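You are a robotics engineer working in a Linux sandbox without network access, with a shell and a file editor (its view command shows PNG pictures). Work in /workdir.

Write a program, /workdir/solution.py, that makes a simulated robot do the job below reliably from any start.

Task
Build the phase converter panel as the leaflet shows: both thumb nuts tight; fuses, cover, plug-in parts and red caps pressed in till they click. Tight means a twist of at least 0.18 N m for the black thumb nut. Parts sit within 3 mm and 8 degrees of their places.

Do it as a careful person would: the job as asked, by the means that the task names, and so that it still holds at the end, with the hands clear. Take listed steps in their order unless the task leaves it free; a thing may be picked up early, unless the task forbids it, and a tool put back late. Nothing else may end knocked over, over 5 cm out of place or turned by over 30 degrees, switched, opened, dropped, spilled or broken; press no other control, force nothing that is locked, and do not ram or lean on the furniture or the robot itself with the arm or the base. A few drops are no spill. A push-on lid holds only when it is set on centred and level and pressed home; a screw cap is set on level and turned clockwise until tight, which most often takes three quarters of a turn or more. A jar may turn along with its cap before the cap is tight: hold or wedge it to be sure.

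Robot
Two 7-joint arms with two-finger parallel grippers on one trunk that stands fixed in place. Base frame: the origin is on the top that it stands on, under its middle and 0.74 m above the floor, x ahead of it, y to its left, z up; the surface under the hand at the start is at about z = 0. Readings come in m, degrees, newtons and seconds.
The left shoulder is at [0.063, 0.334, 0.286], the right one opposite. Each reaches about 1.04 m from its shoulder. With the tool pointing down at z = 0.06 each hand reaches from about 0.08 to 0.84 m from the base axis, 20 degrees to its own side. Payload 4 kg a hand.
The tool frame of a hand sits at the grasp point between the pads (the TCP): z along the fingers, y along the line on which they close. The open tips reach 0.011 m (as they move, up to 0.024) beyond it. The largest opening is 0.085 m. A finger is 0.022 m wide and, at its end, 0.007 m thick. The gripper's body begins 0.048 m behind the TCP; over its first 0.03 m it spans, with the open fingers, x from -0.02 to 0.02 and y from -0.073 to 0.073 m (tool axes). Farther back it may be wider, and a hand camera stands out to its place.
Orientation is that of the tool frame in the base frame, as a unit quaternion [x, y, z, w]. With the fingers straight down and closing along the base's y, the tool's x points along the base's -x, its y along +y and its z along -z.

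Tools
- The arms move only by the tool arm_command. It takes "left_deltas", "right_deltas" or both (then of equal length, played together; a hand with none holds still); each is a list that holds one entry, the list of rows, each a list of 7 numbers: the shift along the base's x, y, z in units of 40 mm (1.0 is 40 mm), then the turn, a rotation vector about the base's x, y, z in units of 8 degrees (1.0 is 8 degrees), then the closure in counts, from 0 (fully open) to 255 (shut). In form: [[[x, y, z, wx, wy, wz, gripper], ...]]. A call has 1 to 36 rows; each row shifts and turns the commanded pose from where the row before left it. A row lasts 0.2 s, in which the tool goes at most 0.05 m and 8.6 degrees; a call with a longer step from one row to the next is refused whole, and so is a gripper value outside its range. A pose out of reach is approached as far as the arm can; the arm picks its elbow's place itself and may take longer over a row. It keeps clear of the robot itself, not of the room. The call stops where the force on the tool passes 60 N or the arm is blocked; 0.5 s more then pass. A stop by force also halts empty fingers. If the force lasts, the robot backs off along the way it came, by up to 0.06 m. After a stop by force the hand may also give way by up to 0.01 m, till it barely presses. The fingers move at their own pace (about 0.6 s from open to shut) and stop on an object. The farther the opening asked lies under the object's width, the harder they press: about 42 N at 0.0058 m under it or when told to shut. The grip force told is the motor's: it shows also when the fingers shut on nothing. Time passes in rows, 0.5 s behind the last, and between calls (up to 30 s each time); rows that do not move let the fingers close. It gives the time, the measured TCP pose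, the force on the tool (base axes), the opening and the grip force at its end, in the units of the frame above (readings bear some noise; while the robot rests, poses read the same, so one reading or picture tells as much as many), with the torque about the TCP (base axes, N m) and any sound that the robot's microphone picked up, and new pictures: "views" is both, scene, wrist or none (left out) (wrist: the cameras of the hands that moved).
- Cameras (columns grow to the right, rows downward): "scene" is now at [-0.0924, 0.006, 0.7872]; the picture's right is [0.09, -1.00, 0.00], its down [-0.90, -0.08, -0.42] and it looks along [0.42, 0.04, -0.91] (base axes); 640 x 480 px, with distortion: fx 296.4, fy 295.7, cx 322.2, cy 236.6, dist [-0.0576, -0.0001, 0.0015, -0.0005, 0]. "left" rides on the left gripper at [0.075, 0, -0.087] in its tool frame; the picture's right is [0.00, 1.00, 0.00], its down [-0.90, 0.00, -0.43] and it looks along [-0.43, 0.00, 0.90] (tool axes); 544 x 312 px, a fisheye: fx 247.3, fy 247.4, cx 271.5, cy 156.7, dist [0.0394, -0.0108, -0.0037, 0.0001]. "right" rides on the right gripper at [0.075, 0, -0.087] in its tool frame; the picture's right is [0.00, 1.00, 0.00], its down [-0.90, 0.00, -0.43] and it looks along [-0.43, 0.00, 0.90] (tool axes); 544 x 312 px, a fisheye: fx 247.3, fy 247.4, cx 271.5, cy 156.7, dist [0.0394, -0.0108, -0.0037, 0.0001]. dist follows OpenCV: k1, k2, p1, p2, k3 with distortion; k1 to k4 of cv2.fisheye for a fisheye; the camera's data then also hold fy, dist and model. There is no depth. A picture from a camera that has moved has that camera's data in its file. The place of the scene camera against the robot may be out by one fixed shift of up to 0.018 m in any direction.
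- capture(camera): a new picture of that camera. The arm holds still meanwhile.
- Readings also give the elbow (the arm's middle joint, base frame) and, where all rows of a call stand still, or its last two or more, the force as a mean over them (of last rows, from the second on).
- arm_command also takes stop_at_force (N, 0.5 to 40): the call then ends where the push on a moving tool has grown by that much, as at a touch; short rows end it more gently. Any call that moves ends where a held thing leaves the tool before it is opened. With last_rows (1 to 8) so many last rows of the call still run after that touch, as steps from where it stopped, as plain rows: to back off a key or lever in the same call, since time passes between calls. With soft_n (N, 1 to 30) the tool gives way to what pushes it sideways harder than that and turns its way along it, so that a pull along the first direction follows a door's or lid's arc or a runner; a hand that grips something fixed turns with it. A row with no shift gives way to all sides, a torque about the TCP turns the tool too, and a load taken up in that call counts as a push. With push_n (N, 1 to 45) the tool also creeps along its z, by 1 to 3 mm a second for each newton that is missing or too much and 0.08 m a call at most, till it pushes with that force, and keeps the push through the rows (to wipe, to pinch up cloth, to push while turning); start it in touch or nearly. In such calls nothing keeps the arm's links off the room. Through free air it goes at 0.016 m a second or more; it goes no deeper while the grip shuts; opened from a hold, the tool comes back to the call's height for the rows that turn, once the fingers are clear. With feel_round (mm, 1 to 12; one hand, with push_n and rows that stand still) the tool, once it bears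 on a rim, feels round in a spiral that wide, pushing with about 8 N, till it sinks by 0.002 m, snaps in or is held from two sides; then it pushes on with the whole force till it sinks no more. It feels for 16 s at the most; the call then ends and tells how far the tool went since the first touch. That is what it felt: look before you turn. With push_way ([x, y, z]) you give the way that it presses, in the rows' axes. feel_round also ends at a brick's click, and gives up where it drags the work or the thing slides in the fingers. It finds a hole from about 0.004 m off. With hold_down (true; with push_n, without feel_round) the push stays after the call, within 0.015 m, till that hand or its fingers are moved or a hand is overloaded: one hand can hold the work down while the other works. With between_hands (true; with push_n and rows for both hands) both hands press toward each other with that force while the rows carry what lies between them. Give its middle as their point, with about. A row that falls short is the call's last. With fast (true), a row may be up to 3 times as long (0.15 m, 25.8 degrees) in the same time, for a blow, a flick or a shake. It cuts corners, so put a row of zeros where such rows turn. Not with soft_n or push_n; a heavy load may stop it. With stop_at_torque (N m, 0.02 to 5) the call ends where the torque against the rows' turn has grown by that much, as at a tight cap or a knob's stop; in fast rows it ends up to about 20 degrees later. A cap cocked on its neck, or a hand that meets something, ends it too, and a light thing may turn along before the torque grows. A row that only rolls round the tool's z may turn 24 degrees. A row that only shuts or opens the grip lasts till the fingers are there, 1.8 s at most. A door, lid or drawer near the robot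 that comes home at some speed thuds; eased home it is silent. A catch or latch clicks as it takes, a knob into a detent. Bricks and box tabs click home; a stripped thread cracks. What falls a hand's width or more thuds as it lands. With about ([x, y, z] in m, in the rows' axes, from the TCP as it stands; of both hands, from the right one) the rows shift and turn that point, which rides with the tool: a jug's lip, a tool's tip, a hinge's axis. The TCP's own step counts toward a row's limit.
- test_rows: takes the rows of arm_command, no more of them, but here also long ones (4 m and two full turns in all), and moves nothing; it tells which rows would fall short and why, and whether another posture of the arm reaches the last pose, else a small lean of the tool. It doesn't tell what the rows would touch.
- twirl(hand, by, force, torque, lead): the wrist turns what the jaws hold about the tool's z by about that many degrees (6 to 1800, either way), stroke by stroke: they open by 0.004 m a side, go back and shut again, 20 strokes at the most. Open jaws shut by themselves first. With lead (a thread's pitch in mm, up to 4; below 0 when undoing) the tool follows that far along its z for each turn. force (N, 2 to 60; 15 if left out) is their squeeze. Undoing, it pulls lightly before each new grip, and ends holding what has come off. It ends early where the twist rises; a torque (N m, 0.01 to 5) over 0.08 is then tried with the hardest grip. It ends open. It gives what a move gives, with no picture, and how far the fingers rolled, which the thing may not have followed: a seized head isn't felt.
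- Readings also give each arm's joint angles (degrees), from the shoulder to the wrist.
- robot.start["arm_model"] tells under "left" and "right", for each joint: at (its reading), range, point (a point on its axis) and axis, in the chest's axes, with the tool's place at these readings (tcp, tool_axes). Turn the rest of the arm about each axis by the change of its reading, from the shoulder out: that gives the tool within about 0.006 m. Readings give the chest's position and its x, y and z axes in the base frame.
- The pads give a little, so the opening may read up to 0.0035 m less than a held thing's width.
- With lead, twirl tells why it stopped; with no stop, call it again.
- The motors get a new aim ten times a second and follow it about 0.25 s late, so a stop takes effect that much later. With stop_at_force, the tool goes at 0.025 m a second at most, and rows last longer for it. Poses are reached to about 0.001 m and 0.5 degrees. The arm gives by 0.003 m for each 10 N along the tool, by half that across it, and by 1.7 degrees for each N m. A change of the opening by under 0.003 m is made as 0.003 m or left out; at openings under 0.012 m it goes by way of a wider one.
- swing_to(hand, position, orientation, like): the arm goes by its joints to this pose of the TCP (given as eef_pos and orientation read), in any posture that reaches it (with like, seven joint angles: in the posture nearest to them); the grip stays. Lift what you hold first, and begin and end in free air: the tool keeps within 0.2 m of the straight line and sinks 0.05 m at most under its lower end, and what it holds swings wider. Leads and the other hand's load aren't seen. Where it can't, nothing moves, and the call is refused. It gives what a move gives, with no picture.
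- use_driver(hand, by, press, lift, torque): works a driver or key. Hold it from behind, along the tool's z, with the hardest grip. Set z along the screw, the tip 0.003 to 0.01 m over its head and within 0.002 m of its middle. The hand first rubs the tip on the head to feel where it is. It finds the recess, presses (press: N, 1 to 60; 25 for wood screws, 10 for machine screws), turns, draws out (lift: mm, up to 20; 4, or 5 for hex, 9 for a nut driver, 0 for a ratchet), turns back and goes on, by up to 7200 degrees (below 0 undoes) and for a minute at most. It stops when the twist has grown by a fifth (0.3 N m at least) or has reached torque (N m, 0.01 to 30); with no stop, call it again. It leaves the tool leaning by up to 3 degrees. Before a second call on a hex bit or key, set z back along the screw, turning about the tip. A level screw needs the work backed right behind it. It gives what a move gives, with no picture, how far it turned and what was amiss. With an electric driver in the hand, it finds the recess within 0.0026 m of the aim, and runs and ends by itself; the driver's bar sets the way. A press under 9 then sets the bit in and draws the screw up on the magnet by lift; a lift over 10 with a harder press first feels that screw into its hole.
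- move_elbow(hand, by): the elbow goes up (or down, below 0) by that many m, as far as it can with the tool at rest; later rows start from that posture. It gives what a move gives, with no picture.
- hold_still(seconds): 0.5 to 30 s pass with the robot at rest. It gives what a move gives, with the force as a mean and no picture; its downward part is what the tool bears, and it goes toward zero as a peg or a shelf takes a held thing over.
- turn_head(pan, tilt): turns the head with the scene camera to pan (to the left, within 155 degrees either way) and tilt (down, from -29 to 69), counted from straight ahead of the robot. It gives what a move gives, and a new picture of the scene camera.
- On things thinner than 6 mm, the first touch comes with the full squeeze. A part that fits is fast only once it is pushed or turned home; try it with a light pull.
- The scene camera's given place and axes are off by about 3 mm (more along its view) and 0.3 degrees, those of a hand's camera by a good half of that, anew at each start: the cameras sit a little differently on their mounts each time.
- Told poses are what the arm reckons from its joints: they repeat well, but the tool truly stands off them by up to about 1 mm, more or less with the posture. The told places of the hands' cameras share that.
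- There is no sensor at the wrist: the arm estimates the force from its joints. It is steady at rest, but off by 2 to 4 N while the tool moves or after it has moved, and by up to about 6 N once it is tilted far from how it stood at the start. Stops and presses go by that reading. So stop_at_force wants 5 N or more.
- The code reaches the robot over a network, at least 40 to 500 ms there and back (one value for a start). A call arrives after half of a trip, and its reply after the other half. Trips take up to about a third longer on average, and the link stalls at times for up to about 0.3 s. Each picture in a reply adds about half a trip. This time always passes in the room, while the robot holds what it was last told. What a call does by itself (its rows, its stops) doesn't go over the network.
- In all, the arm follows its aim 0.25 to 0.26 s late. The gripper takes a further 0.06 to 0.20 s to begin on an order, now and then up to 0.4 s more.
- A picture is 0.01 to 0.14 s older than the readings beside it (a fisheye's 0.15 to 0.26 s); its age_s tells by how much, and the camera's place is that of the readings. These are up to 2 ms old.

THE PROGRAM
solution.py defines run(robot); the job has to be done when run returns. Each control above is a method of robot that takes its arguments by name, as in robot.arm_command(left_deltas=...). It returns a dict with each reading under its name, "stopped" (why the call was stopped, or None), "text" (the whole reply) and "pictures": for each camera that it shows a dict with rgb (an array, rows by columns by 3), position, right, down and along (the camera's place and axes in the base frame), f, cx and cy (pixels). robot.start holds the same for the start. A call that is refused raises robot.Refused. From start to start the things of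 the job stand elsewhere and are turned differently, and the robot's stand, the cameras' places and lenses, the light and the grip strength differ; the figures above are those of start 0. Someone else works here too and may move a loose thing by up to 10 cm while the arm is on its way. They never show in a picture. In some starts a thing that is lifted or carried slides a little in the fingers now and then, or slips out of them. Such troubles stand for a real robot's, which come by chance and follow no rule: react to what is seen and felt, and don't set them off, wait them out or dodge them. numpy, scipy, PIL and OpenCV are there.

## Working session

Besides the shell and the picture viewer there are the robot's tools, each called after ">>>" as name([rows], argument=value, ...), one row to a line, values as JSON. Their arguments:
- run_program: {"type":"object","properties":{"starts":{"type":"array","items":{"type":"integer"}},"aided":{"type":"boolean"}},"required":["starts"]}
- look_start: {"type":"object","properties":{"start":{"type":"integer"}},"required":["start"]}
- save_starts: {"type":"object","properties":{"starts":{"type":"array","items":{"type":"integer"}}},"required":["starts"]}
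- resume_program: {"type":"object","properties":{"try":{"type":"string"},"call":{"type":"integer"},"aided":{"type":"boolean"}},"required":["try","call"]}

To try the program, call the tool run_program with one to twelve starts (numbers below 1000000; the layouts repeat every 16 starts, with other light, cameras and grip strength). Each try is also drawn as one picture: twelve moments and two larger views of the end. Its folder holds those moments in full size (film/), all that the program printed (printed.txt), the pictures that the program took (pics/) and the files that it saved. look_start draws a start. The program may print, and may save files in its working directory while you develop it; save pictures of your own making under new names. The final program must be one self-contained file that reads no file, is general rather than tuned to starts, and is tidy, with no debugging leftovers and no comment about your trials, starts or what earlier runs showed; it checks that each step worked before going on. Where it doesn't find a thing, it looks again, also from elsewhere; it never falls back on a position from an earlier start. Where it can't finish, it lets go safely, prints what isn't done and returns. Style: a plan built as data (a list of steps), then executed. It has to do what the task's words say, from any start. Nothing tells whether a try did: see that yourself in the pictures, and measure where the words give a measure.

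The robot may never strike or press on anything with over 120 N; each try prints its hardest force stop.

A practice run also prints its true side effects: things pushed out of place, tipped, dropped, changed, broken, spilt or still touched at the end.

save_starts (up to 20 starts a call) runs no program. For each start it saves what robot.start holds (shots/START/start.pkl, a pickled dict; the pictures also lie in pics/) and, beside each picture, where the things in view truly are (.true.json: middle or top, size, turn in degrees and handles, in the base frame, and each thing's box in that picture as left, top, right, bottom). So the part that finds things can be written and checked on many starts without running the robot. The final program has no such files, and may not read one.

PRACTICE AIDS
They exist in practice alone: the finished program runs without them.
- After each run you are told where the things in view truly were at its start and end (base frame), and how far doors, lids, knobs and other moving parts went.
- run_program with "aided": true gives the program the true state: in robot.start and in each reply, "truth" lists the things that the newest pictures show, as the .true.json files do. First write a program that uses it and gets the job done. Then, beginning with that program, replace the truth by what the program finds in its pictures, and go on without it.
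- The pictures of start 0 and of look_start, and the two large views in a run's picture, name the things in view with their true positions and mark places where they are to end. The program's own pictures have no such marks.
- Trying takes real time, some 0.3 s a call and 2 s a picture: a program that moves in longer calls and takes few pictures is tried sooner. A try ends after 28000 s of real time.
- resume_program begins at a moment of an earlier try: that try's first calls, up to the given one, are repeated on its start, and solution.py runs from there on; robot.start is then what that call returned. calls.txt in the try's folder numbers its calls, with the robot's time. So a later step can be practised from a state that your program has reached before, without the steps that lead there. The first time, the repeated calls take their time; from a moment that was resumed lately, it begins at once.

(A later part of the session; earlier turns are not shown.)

```bash
cd /workdir; cat src/c_solids.py src/d_models.py
```

```text
# ---------------------------------------------------------------------------------------------
# Solids.  A body is a list of prisms along its z axis; their measures are written in mm.
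# ---------------------------------------------------------------------------------------------

COLOURS = {
    "bench": (128, 130, 126), "plate": (140, 144, 156), "black": (48, 48, 50),
    "gold": (200, 150, 55), "red": (195, 50, 45), "green": (55, 150, 65), "blue": (40, 85, 165),
    "cream": (215, 202, 180), "yellow": (200, 155, 30), "brown": (160, 95, 75),
    "amber": (125, 62, 18), "orange": (225, 115, 45), "steel": (150, 150, 152),
    "grey": (148, 146, 150), "white": (215, 215, 215), "hole": (15, 15, 15),
    "unknown": (np.nan, np.nan, np.nan),
}


class Circle:
    def __init__(self, radius, x=0.0, y=0.0):
        self.radius, self.centre = radius * MM, np.array([x, y]) * MM
        self.points = self.centre + self.radius * RING[:, :2]

    def span(self, origin, rays):
        """Where flat rays enter and leave the outline, and its outward normals there."""
        start = origin - self.centre
        square = np.maximum(np.sum(rays * rays, axis=1), 1e-12)
        middle = -(rays @ start) / square
        half2 = middle ** 2 - (start @ start - self.radius ** 2) / square
        half = np.where(half2 > 0, np.sqrt(np.abs(half2)), -1e3)
        enter, leave = middle - half, middle + half
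        return enter, leave, unit(start + rays * enter[:, None]), unit(start + rays * leave[:, None])

    def rim(self, step):
        """Points along the outline and its direction there."""
        angles = np.linspace(0, 2 * np.pi, max(12, int(2 * np.pi * self.radius / step)), False)
        out = np.column_stack([np.cos(angles), np.sin(angles)])
        return self.centre + self.radius * out, out[:, ::-1] * [-1, 1]

    def corners(self, eye):
        """The points at which upright edges show from the eye."""
        toward = eye - self.centre
        if length(toward) <= self.radius:
            return np.zeros((0, 2))
        angles = np.arctan2(*toward[::-1]) + np.arccos(self.radius / length(toward)) * np.array([1, -1])
        return self.centre + self.radius * np.column_stack([np.cos(angles), np.sin(angles)])


class Rect:
    """A rectangle; `cut` takes off its corner toward -x and -y."""

    def __init__(self, width, depth, x=0.0, y=0.0, cut=0.0):
        a, b = width / 2, depth / 2
        first = [(-a, cut - b), (cut - a, -b)] if cut else [(-a, -b)]
        self.centre = np.array([x, y]) * MM
        self.points = np.array(first + [(a, -b), (a, b), (-a, b)]) * MM + self.centre
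        self.sides = np.roll(self.points, -1, axis=0) - self.points
        self.normals = unit(self.sides[:, ::-1] * [1, -1])

    def span(self, origin, rays):
        rate = rays @ self.normals.T
        rate[np.abs(rate) < 1e-12] = 1e-12
        reach = np.sum((self.points - origin) * self.normals, axis=1) / rate
        enters, leaves = np.where(rate < 0, reach, -1e3), np.where(rate > 0, reach, 1e3)
        return (enters.max(axis=1), leaves.min(axis=1),
                self.normals[enters.argmax(axis=1)], self.normals[leaves.argmin(axis=1)])

    def rim(self, step):
        counts = np.maximum(1, np.round(length(self.sides) / step)).astype(int)
        side = np.repeat(np.arange(len(counts)), counts)
        share = np.concatenate([(np.arange(n) + 0.5) / n for n in counts])
        return self.points[side] + self.sides[side] * share[:, None], unit(self.sides)[side]

    def corners(self, _eye):
        return self.points


class Prism:
    def __init__(self, outline, low, high, colour, holes=()):
        self.outline, self.holes, self.colour = outline, holes, colour
        self.low, self.high = low * MM, high * MM
        self.middle = np.append(outline.centre, (self.low + self.high) / 2)
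        rim = [*outline.points, *outline.rim(0.03)[0]] if np.ptp(outline.points) > 0.2 else outline.points
        self.hull = np.array([[*point, z] for point in rim for z in (self.low, self.high)])
        self.reach = length(self.hull - self.middle).max()

    def hit(self, origin, rays):
        """How far each ray goes to meet the prism (inf if it misses), and the normal there."""
        climb = np.where(np.abs(rays[:, 2]) < 1e-9, 1e-9, rays[:, 2])
        ends = (np.array([[self.low], [self.high]]) - origin[2]) / climb
        enter, leave, side, _ = self.outline.span(origin[:2], rays[:, :2])
        on_end = ends.min(axis=0) > enter
        enter, leave = np.maximum(enter, ends.min(axis=0)), np.minimum(leave, ends.max(axis=0))
        for hole in self.holes:
            first, last, _, wall = hole.span(origin[:2], rays[:, :2])
            through = (first <= enter) & (enter < last)
            enter, on_end = np.where(through, last, enter), on_end & ~through
            side = np.where(through[:, None], -wall, side)
        normals = np.column_stack([side * ~on_end[:, None], -np.sign(climb) * on_end])
        return np.where((enter < leave) & (enter > 0), enter, np.inf), normals

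    def edges(self, eye, step):
        """Points on the prism's edges as the eye sees them, and the edges' directions."""
        points, ways = [], []
        count = max(1, round((self.high - self.low) / step))
        heights = self.low + (np.arange(count) + 0.5) / count * (self.high - self.low)
        for outline in (self.outline, *self.holes):
            rim, along = outline.rim(step)
            for height in (self.low, self.high) if self.high - self.low > MM / 2 else (self.high,):
                points.append(np.column_stack([rim, np.full(len(rim), height)]))
                ways.append(np.column_stack([along, np.zeros(len(rim))]))
            for corner in outline.corners(eye[:2]) if count > 1 else ():
                points.append(np.column_stack([np.tile(corner, (count, 1)), heights]))
                ways.append(np.tile(UP, (count, 1)))
        return np.concatenate(points), np.concatenate(ways)

    def surface(self, step):
        """Points all over the prism's outside."""
        rim = self.outline.rim(step)[0]
        if isinstance(self.outline, Rect):
            rim = np.concatenate([rim, self.outline.points])
        heights = np.linspace(self.low, self.high, 2 + int((self.high - self.low) / step))
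        points = [np.column_stack([rim, np.full(len(rim), height)]) for height in heights]
        lines = [np.arange(low + step, high - step / 2, step) for low, high in zip(rim.min(axis=0), rim.max(axis=0))]
        inside = np.dstack(np.meshgrid(*lines)).reshape(-1, 2)
        if isinstance(self.outline, Circle):
            inside = inside[length(inside - self.outline.centre) < self.outline.radius]
        points += [np.column_stack([inside, np.full(len(inside), z)]) for z in (self.low, self.high)]
        return np.concatenate(points)


def skin(body, step):
    return np.concatenate([prism.surface(step) for prism in body])


def cast(scene, origin, rays):
    """What rays meet in a scene of (body, pose) pairs.

    Gives each ray's depth, the colour to expect there and the number of the body (-1: none).
    """
    depth = np.full(len(rays), np.inf)
    colour = np.tile(np.array(COLOURS["bench"], float), (len(rays), 1))
    owner = np.full(len(rays), -1)
    for number, (body, pose) in enumerate(scene):
        eye, ways = carry(inverse(pose), origin), rays @ pose[:3, :3]
        for prism in body:
            toward = prism.middle - eye
            near = np.flatnonzero(toward @ toward - (ways @ toward) ** 2 < prism.reach ** 2)
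            if not len(near):
                continue
            reach, normals = prism.hit(eye, ways[near])
            closer = reach < depth[near]
            near = near[closer]
            shade = 0.6 + 0.4 * np.clip(normals[closer] @ pose[2, :3], 0, 1)
            depth[near], owner[near] = reach[closer], number
            colour[near] = shade[:, None] * COLOURS[prism.colour]
            if prism.colour == "amber":  # it mirrors the bench where it is seen at a slant
                gloss = (1 + np.sum(normals[closer] * ways[near], axis=1, keepdims=True)) ** 3
                colour[near] += gloss * (COLOURS["bench"] - colour[near])
    return depth, colour, owner
# ---------------------------------------------------------------------------------------------
# The hand
# ---------------------------------------------------------------------------------------------

CAMERA_MOUNT = shift(0.075, 0, -0.0875) @ turn(y=-25.47) @ turn(z=90)
FULL_OPENING = 0.085
SPARE = 0.010  # by how much the fingers open beyond a part's width


def tip_reach(width):
    """How far the fingers' tips lie beyond the TCP at an opening."""
    return np.sqrt(0.0575 ** 2 - (width / 2 - 0.0055) ** 2) - 0.033


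def hand_shadow(width):
    """The fingers as they hide things from the hand's own camera, drawn a little large."""
    half, tip = width / 2 / MM, tip_reach(width) / MM
    body = [Prism(Rect(42, 90), -110, -46, "unknown")]
    for side in (-1, 1):
        body += [Prism(Rect(25, 10, 0, side * (half + 3.8)), tip - 42, tip + 1.5, "unknown"),
                 Prism(Rect(19, 8, 0, side * (half + 11)), tip - 42, tip - 3, "unknown"),
                 Prism(Rect(34, 36, 0, side * (half + 16)), tip - 62, tip - 37, "unknown"),
                 Prism(Rect(42, 70, 0, side * 42), -110, tip - 54, "unknown")]
    return body


def hand_boxes(narrow, wide):
    """The room that the hand needs between two openings, as (low, high) corners in the tool's frame.

    The first four boxes are the fingers.
    """
    inner, outer = narrow / 2 / MM, wide / 2 / MM
    tip, root = tip_reach(narrow) / MM, tip_reach(narrow) / MM - 42
    fingers = [[(-11, inner, root), (11, outer + 8, tip)], [(-9, inner, root), (9, outer + 14, tip - 6)]]
    mirrored = [[(a, -e, c), (d, -b, f)] for (a, b, c), (d, e, f) in fingers]
    return MM * np.array(fingers + mirrored + [
        [(-19, -outer - 33, -60), (19, outer + 33, root)],
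        [(-23, -75, -82), (23, 75, -45)],
        [(-57, -42, -128), (42, 42, -75)],
        [(40, -19, -120), (101, 19, -74)],
        [(-52, -52, -200), (87, 52, -118)]])


def box_gaps(boxes, points):
    """Each point's distance from the nearest of some boxes (below 0: inside)."""
    beyond = np.maximum(boxes[:, None, 0] - points, points - boxes[:, None, 1])
    return (length(np.maximum(beyond, 0)) + np.minimum(beyond.max(axis=2), 0)).min(axis=0)


# ---------------------------------------------------------------------------------------------
# The parts.  Each stands on z = 0 of its own frame as it does on the chassis; a fuse lies along z.
# ---------------------------------------------------------------------------------------------

X, Y, Z = np.eye(3)
HOLD_ANGLES = np.add.outer(np.arange(0, 360, 90), [0, 15, 30, 42, 48, 60, 75]).ravel()
MOST_LEAN = 48.5


@dataclass
class Grip:
    """A block of a part that the fingers may close on (mm), along any of some axes."""
    size: tuple
    centre: tuple
    across: tuple
    seats: bool = False  # whether the part can be set in its place when held here from above
    rank: float = 0.0  # higher for grips that are less firm


@dataclass(eq=False)
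class Hold:
    """The tool's pose in a part's frame, and the part's width between the fingers."""
    pose: np.ndarray
    width: float
    seats: bool
    rank: float


@dataclass(eq=False)
class Kind:
    name: str
    body: list
    tint: str  # the colour by which it is found
    ups: tuple  # its axes that may point up when it rests; the first does so on the chassis
    turns: list  # the turns that leave it as it is
    grips: list
    floors: tuple = (0.0,)  # the heights at which it may lie
    good_fit: float = 0.55  # the score that its model reaches in a clear picture
    strokes: tuple = ()  # the rolls that the hand should have room for at the part's seat

    def __post_init__(self):
        self.points = skin(self.body, 4 * MM)
        self.corners = np.array([self.points.min(axis=0), self.points.max(axis=0)])
        self.middle = self.corners.mean(axis=0)
        self.radius = length(self.points - self.middle).max()
        self.round, self.keyed = len(self.turns) > 2, len(self.turns) == 1
        self.mark = [prism for prism in self.body if prism.colour in (self.tint, "orange")]
        self.mark_points = np.concatenate([prism.hull for prism in self.mark])
        self.mark_size = np.prod(np.sort(np.ptp(self.mark_points, axis=0))[1:])

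    def resting(self, up, x, y, yaw=0.0, floor=0.0):
        """The pose with an axis upward, the middle over a point and the foot on a floor."""
        axis = np.cross(up, Z) if abs(up[2]) < 0.5 else X
        tip = turn(*axis * angle_between(up, Z))
        height = floor + abs((self.corners[1] - self.middle) @ up)
        return shift(x, y, height) @ turn(z=yaw) @ tip @ shift(*-self.middle)

    def up_at(self, pose):
        return max(self.ups, key=lambda up: pose[2, :3] @ up)

    def rests_as_usual(self, pose):
        upright = self.up_at(pose) is self.ups[0] and abs(self.foot_at(pose) - self.floors[0]) < 5 * MM
        return upright and not self.keyed

    def look_alikes(self, pose):
        """The poses in which the part fills about the same block as in the given one."""
        size, centred = np.ptp(self.corners, axis=0), pose @ shift(*self.middle)
        floor = self.foot_at(pose)
        found = []
        for quarter in np.round(Rotation.create_group("O").as_matrix()):
            if np.abs(np.abs(quarter) @ size - size).max() < 7 * MM:
                other = centred.copy()
                other[:3, :3] = centred[:3, :3] @ quarter
                other = other @ shift(*-self.middle)
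                found.append(shift(z=floor - self.foot_at(other)) @ other)
        return found

    def foot_at(self, pose):
        return (self.points @ pose[2, :3]).min() + pose[2, 3]

    @cached_property
    def holds(self):
        found = [self._hold(grip, across, angle) for grip in self.grips
                 for across in grip.across for angle in HOLD_ANGLES]
        found = [hold for hold in found if hold]
        return found + [replace(hold, pose=hold.pose @ turn(z=180)) for hold in found]

    def _hold(self, grip, across, angle):
        """The deepest hold from one direction that leaves the tips clear of the bench."""
        way = carry(turn(*across * angle), np.roll(across, 1))
        half, width = np.array(grip.size) / 2 * MM, np.dot(grip.size, across) * MM
        pose = np.eye(4)
        pose[:3, :3] = np.column_stack([np.cross(across, way), across, way])
        leans = [(up, angle_between(-up, way)) for up in self.ups]
        leans = [(up, lean) for up, lean in leans if lean < MOST_LEAN and abs(up @ across) < 0.5]
        for depth in (12, 8, 4, 0, -4) if leans else ():
            tip = depth * MM * way
            for up, lean in leans:
                least = (1.8 + 11 * np.sin(np.radians(lean))) * MM - abs(half @ up)
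                tip = tip + max(0, least - tip @ up) * up
            pose[:3, 3] = np.array(grip.centre) * MM + tip - tip_reach(width) * way
            boxes = hand_boxes(width + 3 * MM, width + SPARE)
            if box_gaps(boxes, carry(inverse(pose), self.points)).min() > 0.5 * MM:
                return Hold(pose, width, grip.seats and way @ self.ups[0] < -0.999, grip.rank)
        return None


def plug_in(name, width, depth, height, colour, label):
    """A block with one cut edge as its key and a label on top."""
    body = [Prism(Rect(width, depth, cut=8), 0, height, colour)]
    body += [Prism(outline, height, height + 0.2, paint) for outline, paint in label]
    size = width, depth, height
    grips = [Grip(size, (0, 0, height / 2), (X, Y, Z)),
             Grip((width, depth, height - 10), (0, 0, height / 2 + 5), (X, Y), seats=True)]
    return Kind(name, body, colour, (Z, X, -X, Y, -Y, -Z), [np.eye(4)], grips)


def capacitor(name, colour):
    body = [Prism(Circle(20), 0, 66, colour), Prism(Circle(11), 66, 86.5, "cream")]
    grips = [Grip((40, 40, 38), (0, 0, 47), (Y,), seats=True)]
    return Kind(name, body, "cream", (Z, X), ROUND, grips, good_fit=0.43)


ROUND = [turn(z=angle) for angle in range(0, 360, 15)]
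TWO_WAYS = [np.eye(4), turn(z=180)]

FUSE = Kind(
    "fuse",
    [Prism(Circle(7), -14, 14, "yellow"),
     Prism(Circle(7), 14, 25.2, "steel"), Prism(Circle(7), -25.2, -14, "steel")],
    "yellow", (X,), [np.eye(4), turn(x=180)], [Grip((14, 14, 28), (0, 0, 0), (Y,), seats=True)])
COVER = Kind(
    "fuse cover",
    [Prism(Rect(100.5, 70.4), 0, 33, "amber"), Prism(Rect(40, 14), 33, 47, "orange")],
    "amber", (Z, X, Y, -Z), TWO_WAYS,
    [Grip((40, 14, 14), (0, 0, 40), (Y,), seats=True), Grip((100, 70.4, 33), (0, 0, 16.5), (Y,), rank=3),
     Grip((30, 70.4, 33), (35, 0, 16.5), (Y,), rank=3), Grip((30, 70.4, 33), (-35, 0, 16.5), (Y,), rank=3),
     Grip((100, 70.4, 33), (0, 0, 16.5), (Z,), rank=3)])
BLOCK = plug_in("green terminal block", 20, 40, 28, "green",
                [(Circle(3.6, 0.7, y), "grey") for y in (-10.8, 0, 10.8)])
RELAY = plug_in("blue relay", 34, 34, 46, "blue",
                [(Circle(3, x, 10.3), "grey") for x in (-10, 0, 10)]
                + [(Rect(11.5, 6.5, 0, 2.2), "white")])
CONTACTOR = plug_in("white contactor", 44, 54, 55, "cream",
                    [(Circle(4, x, 19), "grey") for x in (-13, 0, 13)]
                    + [(Rect(14.5, 10, 0, 4.7), "orange")])
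RUN_CAPACITOR = capacitor("run capacitor", "grey")
START_CAPACITOR = capacitor("start capacitor", "black")
STRAP = Kind(
    "clamp strap",
    [Prism(Rect(236, 36), 0, 8, "brown",
           [Circle(11.7, x) for x in (-52, 0, 52)] + [Circle(3.5, x) for x in (-104, 104)])],
    "brown", (Z,), TWO_WAYS,
    [Grip((22, 36, height), (x, 0, 8 - height / 2), (Y,), seats=True, rank=x / 20 + 16 / height)
     for x, height in ((26, 16), (26, 8), (56, 8), (104, 16), (104, 8))], floors=(0.012, 0.0),
    good_fit=0.5)
NUT = Kind(
    "thumb nut",
    [Prism(Circle(13.2), 3.5, 14.5, "black"), Prism(Circle(12), 14.5, 16, "black"),
     Prism(Circle(7), 0, 3.5, "black"), Prism(Circle(3.1), 16, 16.2, "hole")],
    "black", (Z, X, -Z), ROUND, [Grip((25.2, 25.2, 15), (0, 0, 8.5), (Y,), seats=True)], strokes=(50, 100, 150, 190))
CAP = Kind(
    "red cap",
    [Prism(Circle(14.7), 11, 17, "red"), Prism(Circle(14.7), 0, 11, "red", [Circle(11.5)])],
    "red", (Z, X, -Z), ROUND, [Grip((29.4, 29.4, 16), (0, 0, 9), (Y,), seats=True)])


def chassis_body():
    """Its x runs from the contactor's socket to the terminal block's, its y toward the rings."""
    body = [Prism(Rect(299, 169), 0, 30, "plate"), Prism(Rect(92.5, 62.6, 44, -40), 30, 37.7, "black")]
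    body += [Prism(Circle(23.8, x, 46), 30, 42, "black", [Circle(20.7, x, 46)]) for x in (-52, 0, 52)]
    sockets = (-112, 44, 54, 22, 13.5), (-48, 34, 34, 17, 8.5), (125, 20, 40, 10, 10)
    for x, width, depth, strip, apart in sockets:
        well = Rect(width + 1.6, depth + 1.6, x, -40, cut=6)
        body += [Prism(Rect(width + 8, depth + 8, x, -40), 30, 41.6, "black", [well]),
                 Prism(Rect(width + 2, depth + 2, x, -40), 30, 33.4, "black")]
        body += [Prism(Rect(strip, 4, x, side * apart - 40), 33.4, 33.6, "gold") for side in (-1, 1)]
    for side in (-1, 1):
        body += [Prism(Circle(6.6, side * 104, 46), 30, 96, "steel"),
                 Prism(Circle(3, side * 104, 46), 96, 112, "steel")]
        for x in (12, 44, 76):
            y = side * 20.75 - 40
            body += [Prism(Rect(13, 9.7, x, y), 37.7, 43, "gold"),
                     Prism(Rect(9.4, 2.5, x, side * 27.5 - 40), 37.7, 50.5, "gold")]
            body += [Prism(Rect(1.5, 9.7, x + jaw, y), 43, 54.4, "gold") for jaw in (-9.7, 9.7)]
    return body


CHASSIS = chassis_body()
CHASSIS_POINTS = skin(CHASSIS, 5 * MM)
LEAFLET = [Prism(Rect(422, 308, 0, 154), -0.4, 0, "white")]
LEAFLET_POINTS = skin(LEAFLET, 15 * MM)
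LEAFLET_SLOPE = 65
KINDS_BY_TINT = {"amber": [COVER], "brown": [STRAP], "green": [BLOCK], "blue": [RELAY], "red": [CAP],
                 "yellow": [FUSE], "cream": [CONTACTOR, RUN_CAPACITOR], "black": [NUT]}
```

```bash
cd /workdir; cat src/e_fit.py src/f_kinematics.py src/g_find.py
```

```text
# ---------------------------------------------------------------------------------------------
# Fitting a body's edges to pictures
# ---------------------------------------------------------------------------------------------

class Edges:
    """The edges of a body that should show in a picture, with the change of colour across each."""

    def __init__(self, picture, body, pose, others=()):
        eye = spot(picture.pose)
        step = max(3 * picture.scale_at(spot(pose)), 1.5 * MM)
        found = [prism.edges(carry(inverse(pose), eye), step) for prism in body]
        shiny = np.repeat([prism.colour == "steel" for prism in body], [len(p) for p, _ in found])
        self.picture = picture
        self.points, self.ways = (np.concatenate(column) for column in zip(*found))
        pixels, across = self.lay(pose)
        keep = np.flatnonzero(picture.shows(pixels, 4))
        pixels, across = pixels[keep], across[keep]
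        sight = carry(pose, self.points[keep]) - eye
        rays = [unit(sight), picture.rays(pixels + 1.3 * across), picture.rays(pixels - 1.3 * across)]
        depth, colour, _ = cast([(body, pose), *others, *picture.hands], eye, np.concatenate(rays))
        _, ahead, behind = np.split(colour, 3)
        contrast = np.nan_to_num(ahead - behind)
        seen = (depth[:len(keep)] > length(sight) - 0.8 * MM) & (length(contrast) > 25)
        keep = keep[seen]
        self.points, self.ways, self.shiny = self.points[keep], self.ways[keep], shiny[keep]
        self.contrast = contrast[seen]

    def lay(self, pose):
        """Each edge point's pixel, and the direction across the edge there."""
        pixels = self.picture.project(carry(pose, self.points))
        along = self.picture.project(carry(pose, self.points + 0.1 * MM * self.ways)) - pixels
        return pixels, unit(along)[:, ::-1] * [1, -1]

    def search(self, pose, reach):
        """Looks across each edge for its change of colour, up to `reach` pixels away."""
        pixels, across = self.lay(pose)
        offsets = np.arange(-reach - 1, reach + 1.01, 0.5)
        line = pixels[:, None] + offsets[:, None] * across[:, None]
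        along = (across[:, ::-1] * [1, -1])[:, None]
        profile = sum(sample(self.picture.light, line + k * along) for k in (-1, 0, 1)) / 3
        gain = 128 / GAMMA / np.maximum(profile.mean(axis=(1, 2)), 0.02) ** (1 - 1 / GAMMA)
        slope = (profile[:, 2:] - profile[:, :-2]) * gain[:, None, None]
        answer = np.einsum("nkc,nc->nk", slope, unit(self.contrast))
        answer[self.shiny] = length(slope[self.shiny])
        before, peak, after = answer[:, :-2], answer[:, 1:-1], answer[:, 2:]
        nearness = 1 - 0.5 * (offsets[2:-2] / reach) ** 2
        merit = np.where((peak >= before) & (peak > after), peak * nearness, 0)
        best = np.arange(len(pixels)), merit.argmax(axis=1)
        bend = np.minimum(before[best] - 2 * peak[best] + after[best], -1e-6)
        offset = offsets[2:-2][best[1]] + np.clip((before[best] - after[best]) / (4 * bend), -0.5, 0.5)
        self.across, self.aim = across, pixels + offset[:, None] * across
        self.weight = np.clip((merit[best] - 4) / 14, 0, 1) * np.where(self.shiny, 0.4, 1)

    def misses(self, pose):
        """How many pixels each edge lies off, and how that changes as the point shifts."""
        points = carry(pose, self.points)
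        pixels = self.picture.project(points)
        moved = self.picture.project(points[:, None] + 1e-5 * np.eye(3)) - pixels[:, None]
        rate = np.einsum("nkc,nc->nk", moved, self.across) / 1e-5
        return np.sum((self.aim - pixels) * self.across, axis=1), rate, points


def twist_rates(rate, points, frame):
    """How the misses change with a twist of the points in the axes of a frame."""
    axes = frame[:3, :3]
    return np.hstack([rate @ axes, np.cross(points - spot(frame), rate) @ axes])


def trust(miss, limit):
    return np.clip(1 - (miss / limit) ** 2, 0, 1) ** 2


def stiffness(play):
    """The weights that hold a twist within its play (three times mm, three times degrees)."""
    return 1 / (np.maximum(play, 1e-3) * np.repeat([MM, np.pi / 180], 3)) ** 2


@dataclass
class Fit:
    pose: np.ndarray
    score: float  # the share of the expected edges that were found in their places
    weight: float  # how many edges were expected

    @property
    def evidence(self):
        return self.weight * (self.score - 0.4)


def normal_equations(view, pose, frame, limit):
    miss, rate, points = view.misses(pose)
    rates = twist_rates(rate, points, frame)
    weighted = rates.T * view.weight * trust(miss, limit)
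    return weighted @ rates, weighted @ miss


def fit_pose(pictures, body, pose, play, frame=None, others=(), reaches=(6, 3, 2)):
    """Moves a body within its play (in the axes of a frame) till its edges lie on the pictures'."""
    frame = shift(*spot(pose)) if frame is None else frame
    hold, twist, now, views = stiffness(play), np.zeros(6), pose, []
    for stage, reach in enumerate(reaches):
        if stage == 0 or reaches[stage - 1] > 3:
            views = [Edges(picture, body, now, others) for picture in pictures]
            views = [view for view in views if len(view.points) > 3]
        if not views:
            return Fit(now, 0.0, 0.0)
        for view in views:
            view.search(now, reach)
        for limit in np.array([2.0, 1.2, 0.8]) * reach:
            normal, pull = map(sum, zip(*(normal_equations(view, now, frame, limit) for view in views)))
            twist = twist + np.linalg.solve(normal + np.diag(hold), pull - hold * twist)
            now = twisted(pose, twist, frame)
    due = np.concatenate([np.minimum(length(view.contrast), 90) * np.where(view.shiny, 0.2, 1)
                          for view in views])
    met = np.concatenate([(view.weight > 0.1) * trust(view.misses(now)[0], 2.0) for view in views])
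    return Fit(now, float(due @ met / due.sum()), due.sum() / 90)


def fit_mounts(sightings, pose):
    """The hand cameras' true places, from sightings (side, told camera, fitted pose) of a thing at rest.

    Gives each mount's correction, the thing's pose and by how much the sightings still disagree.
    """
    def solved(values):
        left, right, moved = values.reshape(3, 6)
        mounts = {"left": twisted(np.eye(4), left, np.eye(4)), "right": twisted(np.eye(4), right, np.eye(4))}
        return mounts, twisted(pose, moved, pose)

    def disagreement(values):
        mounts, thing = solved(values)
        gaps = [inverse(thing) @ told @ mounts[side] @ inverse(told) @ seen for side, told, seen in sightings]
        return np.array([[*spot(gap) / MM, *turn_between(np.eye(4), gap) * 3] for gap in gaps])

    hold = np.sqrt(np.concatenate([stiffness([2, 2, 2, .3, .3, .3])] * 2 + [stiffness([20, 20, 0, 0, 0, 5])]))
    best = least_squares(lambda scaled: np.concatenate([disagreement(scaled / hold).ravel() / 0.3, scaled]),
                         np.zeros(18)).x / hold
    return *solved(best), float(np.abs(disagreement(best)).max())


def paint_misfits(picture, body, poses, others):
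    """For each of some poses of a body, about how many pixels show another hue than they should."""
    hidden = picture.silhouette(picture.hands, grow=2) | ~picture.shows(picture.pixels)
    patch = picture.silhouette([(body, pose) for pose in poses], grow=2) & ~hidden
    if not patch.any():
        return np.zeros(len(poses))
    colours, rays = Colours(picture, ~hidden), picture.rays(picture.pixels[patch])
    full = max(0.35, np.percentile(colours.chroma[patch], 95))

    def hues(red, blue):
        chroma = np.column_stack([red, blue])
        return chroma / np.maximum(length(chroma), full)[:, None]

    seen, due, misfits = hues(colours.red[patch], colours.blue[patch]), np.zeros((*patch.shape, 2), np.float32), []
    for pose in poses:
        red, green, blue = np.log(cast([(body, pose), *others], spot(picture.pose), rays)[1] / COLOURS["bench"]).T
        due[patch] = hues(red - green, blue - green)
        misfits.append(np.sum((cv2.GaussianBlur(due, (0, 0), 1)[patch] - seen) ** 2))
    return np.array(misfits)


# ---------------------------------------------------------------------------------------------
# The arms' geometry.  A posture is seven angles: about z, y, z, y, z, y and z from the shoulder out.
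# ---------------------------------------------------------------------------------------------

SIDES = {"left": 1, "right": -1}
OTHER = {"left": "right", "right": "left"}
JOINT_SIGNS = {"left": np.array([-1, 1, 1, 1, 1, 1, 1]), "right": np.array([1, 1, -1, 1, -1, 1, -1])}
JOINT_LOW = np.array([-175, -126, -175, 2, -175, -117, -175])
JOINT_HIGH = np.array([175, 126, 175, 145, 175, 117, 175])
UPPER_ARM, FOREARM, WRIST = 0.4208, 0.3144, 0.3095
LINK = 0.047  # the links' radius
SWIVELS = np.arange(-75, 76, 15)  # of the elbow about the line from shoulder to wrist; 0 is on top


def shoulder(side):
    return np.array([0.06, 0.33 * SIDES[side], 0.2858])


def postures(side, tool):
    """The postures that reach a pose, one for each swivel, and how far each is from its limits."""
    reach = spot(tool) - WRIST * tool[:3, 2] - shoulder(side)
    far, way = length(reach), unit(reach)
    along = np.clip((UPPER_ARM ** 2 - FOREARM ** 2 + far ** 2) / (2 * far), 0, UPPER_ARM - 1e-6)
    top, swivel = unit(Z - way * way[2]), np.radians(SWIVELS)[:, None]
    out = np.cos(swivel) * top + np.sin(swivel) * np.cross(way, top)
    upper = unit(along * way + np.sqrt(UPPER_ARM ** 2 - along ** 2) * out)
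    fore, hinge = unit(reach - UPPER_ARM * upper), np.cross(out, way)
    first = np.arctan2(upper[:, 1], upper[:, 0])
    level = np.column_stack([-np.sin(first), np.cos(first), 0 * first])
    third = np.arctan2(-np.sum(hinge * np.cross(level, upper), axis=1), np.sum(hinge * level, axis=1))
    rest = np.stack([np.cross(hinge, fore), hinge, fore], axis=1) @ tool[:3, :3] * [-1, -1, 1]
    flip = np.where(rest[:, 0, 2] < 0, -1, 1)
    back = np.abs(third) > np.pi / 2
    angles = wrapped(np.degrees(np.column_stack([
        first + np.pi * back, np.where(back, -1, 1) * np.arccos(upper[:, 2]), third + np.pi * back,
        np.arccos(np.clip(np.sum(upper * fore, axis=1), -1, 1)),
        np.arctan2(flip * rest[:, 1, 2], flip * rest[:, 0, 2]),
        flip * np.arccos(np.clip(rest[:, 2, 2], -1, 1)),
        np.arctan2(flip * rest[:, 2, 1], -flip * rest[:, 2, 0])])))
    leeway = np.minimum(angles - JOINT_LOW, JOINT_HIGH - angles)
    leeway[:, 3] = np.minimum(angles[:, 3] - 14, 2 * (JOINT_HIGH[3] - angles[:, 3]))
    return angles, np.minimum(leeway.min(axis=1), np.abs(angles[:, 5]) - 6)


def arm_at(side, posture):
    """The tool's pose in a posture, and (x, y, z, radius) balls along upper arm, forearm and wrist."""
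    upper = Rotation.from_euler("ZYZ", posture[:3], degrees=True).as_matrix()
    fore = upper @ turn(y=posture[3])[:3, :3]
    tool = np.eye(4)
    tool[:3, :3] = fore @ Rotation.from_euler("ZYZ", posture[4:], degrees=True).as_matrix() * [-1, -1, 1]
    elbow = shoulder(side) + UPPER_ARM * upper[:, 2]
    wrist = elbow + FOREARM * fore[:, 2]
    tool[:3, 3] = wrist + WRIST * tool[:3, 2]
    return tool, [balls(shoulder(side), elbow, LINK, 14), balls(elbow, wrist, LINK, 11),
                  balls(wrist, spot(tool) - 0.17 * tool[:3, 2], LINK, 6)]


def raised(side, posture, height):
    """The nearest posture in which the tool stands higher."""
    goal = shift(z=height) @ arm_at(side, posture)[0]

    def misses(angles):
        tool = arm_at(side, angles)[0]
        return np.concatenate([(spot(tool) - spot(goal)) / MM, turn_between(goal, tool), (angles - posture) / 5])

    bounds = JOINT_LOW + 2, JOINT_HIGH - 2
    return least_squares(misses, np.clip(posture, *bounds), bounds=bounds, max_nfev=12).x


def span(first, second):
    """About how far an arm swings between two postures."""
    return np.max(np.abs(second - first) * [1, 1, 1, 1, 0.6, 0.6, 0.3])


def balls(start, end, radius, count):
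    return np.column_stack([np.linspace(start, end, count), np.full(count, radius)])


def hand_balls(tool):
    """Balls that enclose a hand."""
    local = np.array([(0, 0, -150, 60), (50, 25, -150, 50), (50, -25, -150, 50), (-15, 0, -100, 55),
                      (70, 0, -97, 38), (0, 42, -50, 42), (0, -42, -50, 42), (0, 40, -8, 28),
                      (0, -40, -8, 28), (0, 0, -5, 32)]) * MM
    return np.column_stack([carry(tool, local[:, :3]), local[:, 3]])


def column_balls(side):
    return balls(shoulder(side) * [1, 1, 0], shoulder(side), LINK, 16)


def whole_arm(side, posture):
    tool, links = arm_at(side, posture)
    axle = 0.022 * turn(z=posture[0])[:3, 1]
    housings = [balls(joint - axle, joint + axle, LINK, 2) for joint in (shoulder(side), links[1][0, :3])]
    return np.concatenate([*links, *housings, hand_balls(tool), column_balls(side)])


TRUNK_BALLS = np.concatenate([
    balls([0, 0, 0], [0, 0, 0.02], 0.052, 2), balls([-0.04, 0, 0.075], [0.042, 0, 0.075], 0.04, 5),
    balls([-0.04, 0, 0.105], [0.042, 0, 0.105], 0.04, 5), balls([-0.01, 0, 0.1], [-0.13, 0, 0.8], 0.038, 24),
    balls([-0.13, 0.04, 0.82], [-0.13, -0.04, 0.82], 0.09, 2)])


# ---------------------------------------------------------------------------------------------
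# Finding things in a picture
# ---------------------------------------------------------------------------------------------

COMPASS = RING[::2, :2]
YAWS = np.arange(0, 360, 7.5)


def top_view(picture, image, frame, half_x, half_y, step):
    """An image laid onto the plane z = 0 of a frame (rows along its x), and the points of the plane."""
    grid = np.mgrid[-half_x:half_x + step / 2:step, -half_y:half_y + step / 2:step]
    points = carry(frame, np.dstack([*grid, 0 * grid[0]]))
    pixels = picture.project(points)
    return sample(image.astype(np.float32), pixels) * picture.shows(pixels), points


def find_wall(picture, colours, in_view):
    """The frame of the wall's foot: its x points into the wall, which is where wood meets the bench."""
    flat = (colours.chroma < 0.3) & (np.abs(colours.level + 0.2) < 0.4)
    votes = (cv2.medianBlur(colours.tint("wood").astype(np.uint8), 9) - 0.15 * flat) * in_view
    votes, points = top_view(picture, votes, shift(0.4), 0.7, 0.9, 0.008)
    places, best = np.arange(0.3, 1.3, 0.004), (-np.inf, 0, 0)
    for heading in np.arange(-80, 80, 0.5):
        ahead = points.reshape(-1, 3) @ turn(z=heading)[:3, 0]
        sums = np.histogram(ahead, np.append(places, 5), weights=votes.ravel())[0]
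        beyond = np.cumsum(sums[::-1])[::-1]
        best = max(best, (beyond.max(), heading, places[beyond.argmax()]))
    return turn(z=best[1]) @ shift(best[2])


def find_leaflet(picture, colours, in_view, wall):
    """The leaflet leans toward the wall; it is found by its bright lower edge."""
    step, frame = 0.004, wall @ shift(-0.2)
    paper = np.clip(colours.level, 0, 0.25) * (colours.chroma < 0.15) * in_view
    paper, points = top_view(picture, paper, frame, 0.16, 0.9, step)
    half = round(0.215 / step)
    edge = np.zeros((17, 2 * half + 17), np.float32)
    edge[:8], edge[9:] = -1, -1
    edge[9:, 8:-8] = 1
    edge[9:11] *= 3
    edge[6:8] *= 3
    answer = cv2.filter2D(paper, -1, edge, borderType=cv2.BORDER_CONSTANT)
    foot = points[np.unravel_index(answer.argmax(), answer.shape)]
    foot = shift(*foot) @ turn(z=bearing(wall[:3, 0]) - 90)
    fits = [fit_pose([picture], LEAFLET, foot @ shift(0, y) @ turn(x=LEAFLET_SLOPE), (15, 15, 0, 0, 0, 3), foot,
                     reaches=(8, 4, 2)) for y in (-0.02, 0, 0.02)]
    return max(fits, key=lambda fit: fit.score)


def chassis_guesses(picture, colours, in_view, assembly):
    """The poses at which the pattern of the chassis, with what is on it, matches the picture best."""
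    step, half = 0.004, 45
    grid = np.mgrid[-half:half + 1, -half:half + 1].reshape(2, -1).T * step
    eye = np.array([0, 0, 3.0])
    _, colour, owner = cast(assembly, eye, unit(np.column_stack([grid, 0 * grid[:, 0]]) - eye))
    shade = np.log(colour.mean(axis=1))
    pattern = np.where(owner >= 0, shade - shade[owner >= 0].mean(), 0).astype(np.float32)
    pattern = pattern.reshape(2 * half + 1, -1)
    seen, points = top_view(picture, np.clip(colours.level, -1.2, 0.2) * in_view,
                            shift(0.3, 0, 0.036), 0.6, 0.85, step)
    guesses = []
    for yaw in range(0, 360, 6):
        turned = cv2.warpAffine(pattern, cv2.getRotationMatrix2D((half, half), yaw, 1), pattern.shape)
        cover = (np.abs(turned) > 0).astype(np.float32)
        total, square = (cv2.filter2D(image, -1, cover) for image in (seen, seen ** 2))
        spread = np.sqrt(np.maximum(square - total ** 2 / cover.sum(), 0) + 0.02 * cover.sum())
        answer = cv2.filter2D(seen, -1, turned - cover * turned.sum() / cover.sum()) / spread
        where = points[np.unravel_index(answer.argmax(), answer.shape)]
        guesses.append((answer.max(), yaw, shift(*where[:2]) @ turn(z=yaw)))
    return [pose for _, _, pose in sorted(guesses, key=lambda guess: -guess[0])[:4]]


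class Blob:
    """A patch of one colour, told by how far its shadow on a floor reaches in each direction."""

    def __init__(self, picture, contour, hidden):
        self.picture, self.outline = picture, contour[:, 0].astype(float)
        self.open = hidden[contour[:, 0, 1], contour[:, 0, 0]]
        self.centre = (self.outline.min(axis=0) + self.outline.max(axis=0)) / 2
        self.area = cv2.contourArea(contour) + len(contour) / 2

    def lies_on(self, bench, hidden):
        """The share of its surroundings, where these are in view, that is bare bench."""
        ring = self.outline + 5 * unit(self.outline - self.centre)
        column, row = np.clip(np.round(ring), 0, self.picture.size - 1).astype(int).T
        return (np.sum(bench[row, column] & ~hidden[row, column]) + 1) / (np.sum(~hidden[row, column]) + 2)

    def size(self, height):
        """Its area in square metres, were it so high above the bench."""
        return self.area * self.picture.scale_at(self.picture.on_level(self.centre, height)) ** 2

    def matches(self, kind, floor):
        """(misfit in metres, pose) for each way that a kind of part could lie here, the best first."""
        eye = spot(self.picture.pose)
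        reaches = self.picture.on_level(self.outline, floor)[:, :2] @ COMPASS.T
        reach = reaches.max(axis=0)
        pixel = self.picture.scale_at(self.picture.on_level(self.centre, floor))
        cut = np.any(self.open[:, None] & (reaches > reach - 1.5 * pixel), axis=0)
        if kind.tint == "cream":  # its sides are too like the bench to count on
            cut |= COMPASS @ unit(eye - self.picture.on_level(self.centre, floor))[:2] > 0.15
        weights = np.where(cut, 0.1, 1)
        solve = np.linalg.pinv(COMPASS * weights[:, None]) * weights
        found = []
        for up in kind.ups:
            yaws = YAWS[:1] if kind.round and abs(up[2]) > 0.5 else YAWS
            mark = carry(kind.resting(up, 0, 0, 0, floor), kind.mark_points)
            turns = Rotation.from_euler("z", yaws[:, None], degrees=True).as_matrix()
            flat = (mark @ turns.transpose(0, 2, 1))[..., :2]
            zoom = (eye[2] - floor) / np.maximum(eye[2] - mark[:, 2:], 0.02)
            places = np.tile(self.picture.on_level(self.centre, mark[:, 2].mean())[:2], (len(yaws), 1))
            for _ in range(3):
                shadow = eye[:2] + (flat + places[:, None] - eye[:2]) * zoom
                gaps = reach - (shadow @ COMPASS.T).max(axis=1)
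                places = places + gaps @ solve.T / zoom.mean()
            gaps = gaps - np.clip(gaps @ weights / weights.sum(), -pixel, pixel)[:, None]
            gaps = np.where(cut & (gaps < 0), 0.15 * gaps, gaps)
            misfits = np.sqrt(np.mean(gaps ** 2, axis=1)) / zoom.mean()
            dips = (misfits <= np.roll(misfits, 1)) & (misfits <= np.roll(misfits, -1))
            found += [(misfit, kind.resting(up, *place, yaw, floor))
                      for misfit, place, yaw in zip(misfits[dips], places[dips], yaws[dips])]
        return sorted(found, key=lambda match: match[0])


def blobs(picture, mask, hidden):
    mask = cv2.morphologyEx(mask.astype(np.uint8), cv2.MORPH_OPEN, np.ones((3, 3)))
    contours = cv2.findContours(mask, cv2.RETR_EXTERNAL, cv2.CHAIN_APPROX_NONE)[0]
    near_hidden = grown(hidden, 2)
    return [Blob(picture, contour, near_hidden) for contour in contours]
```

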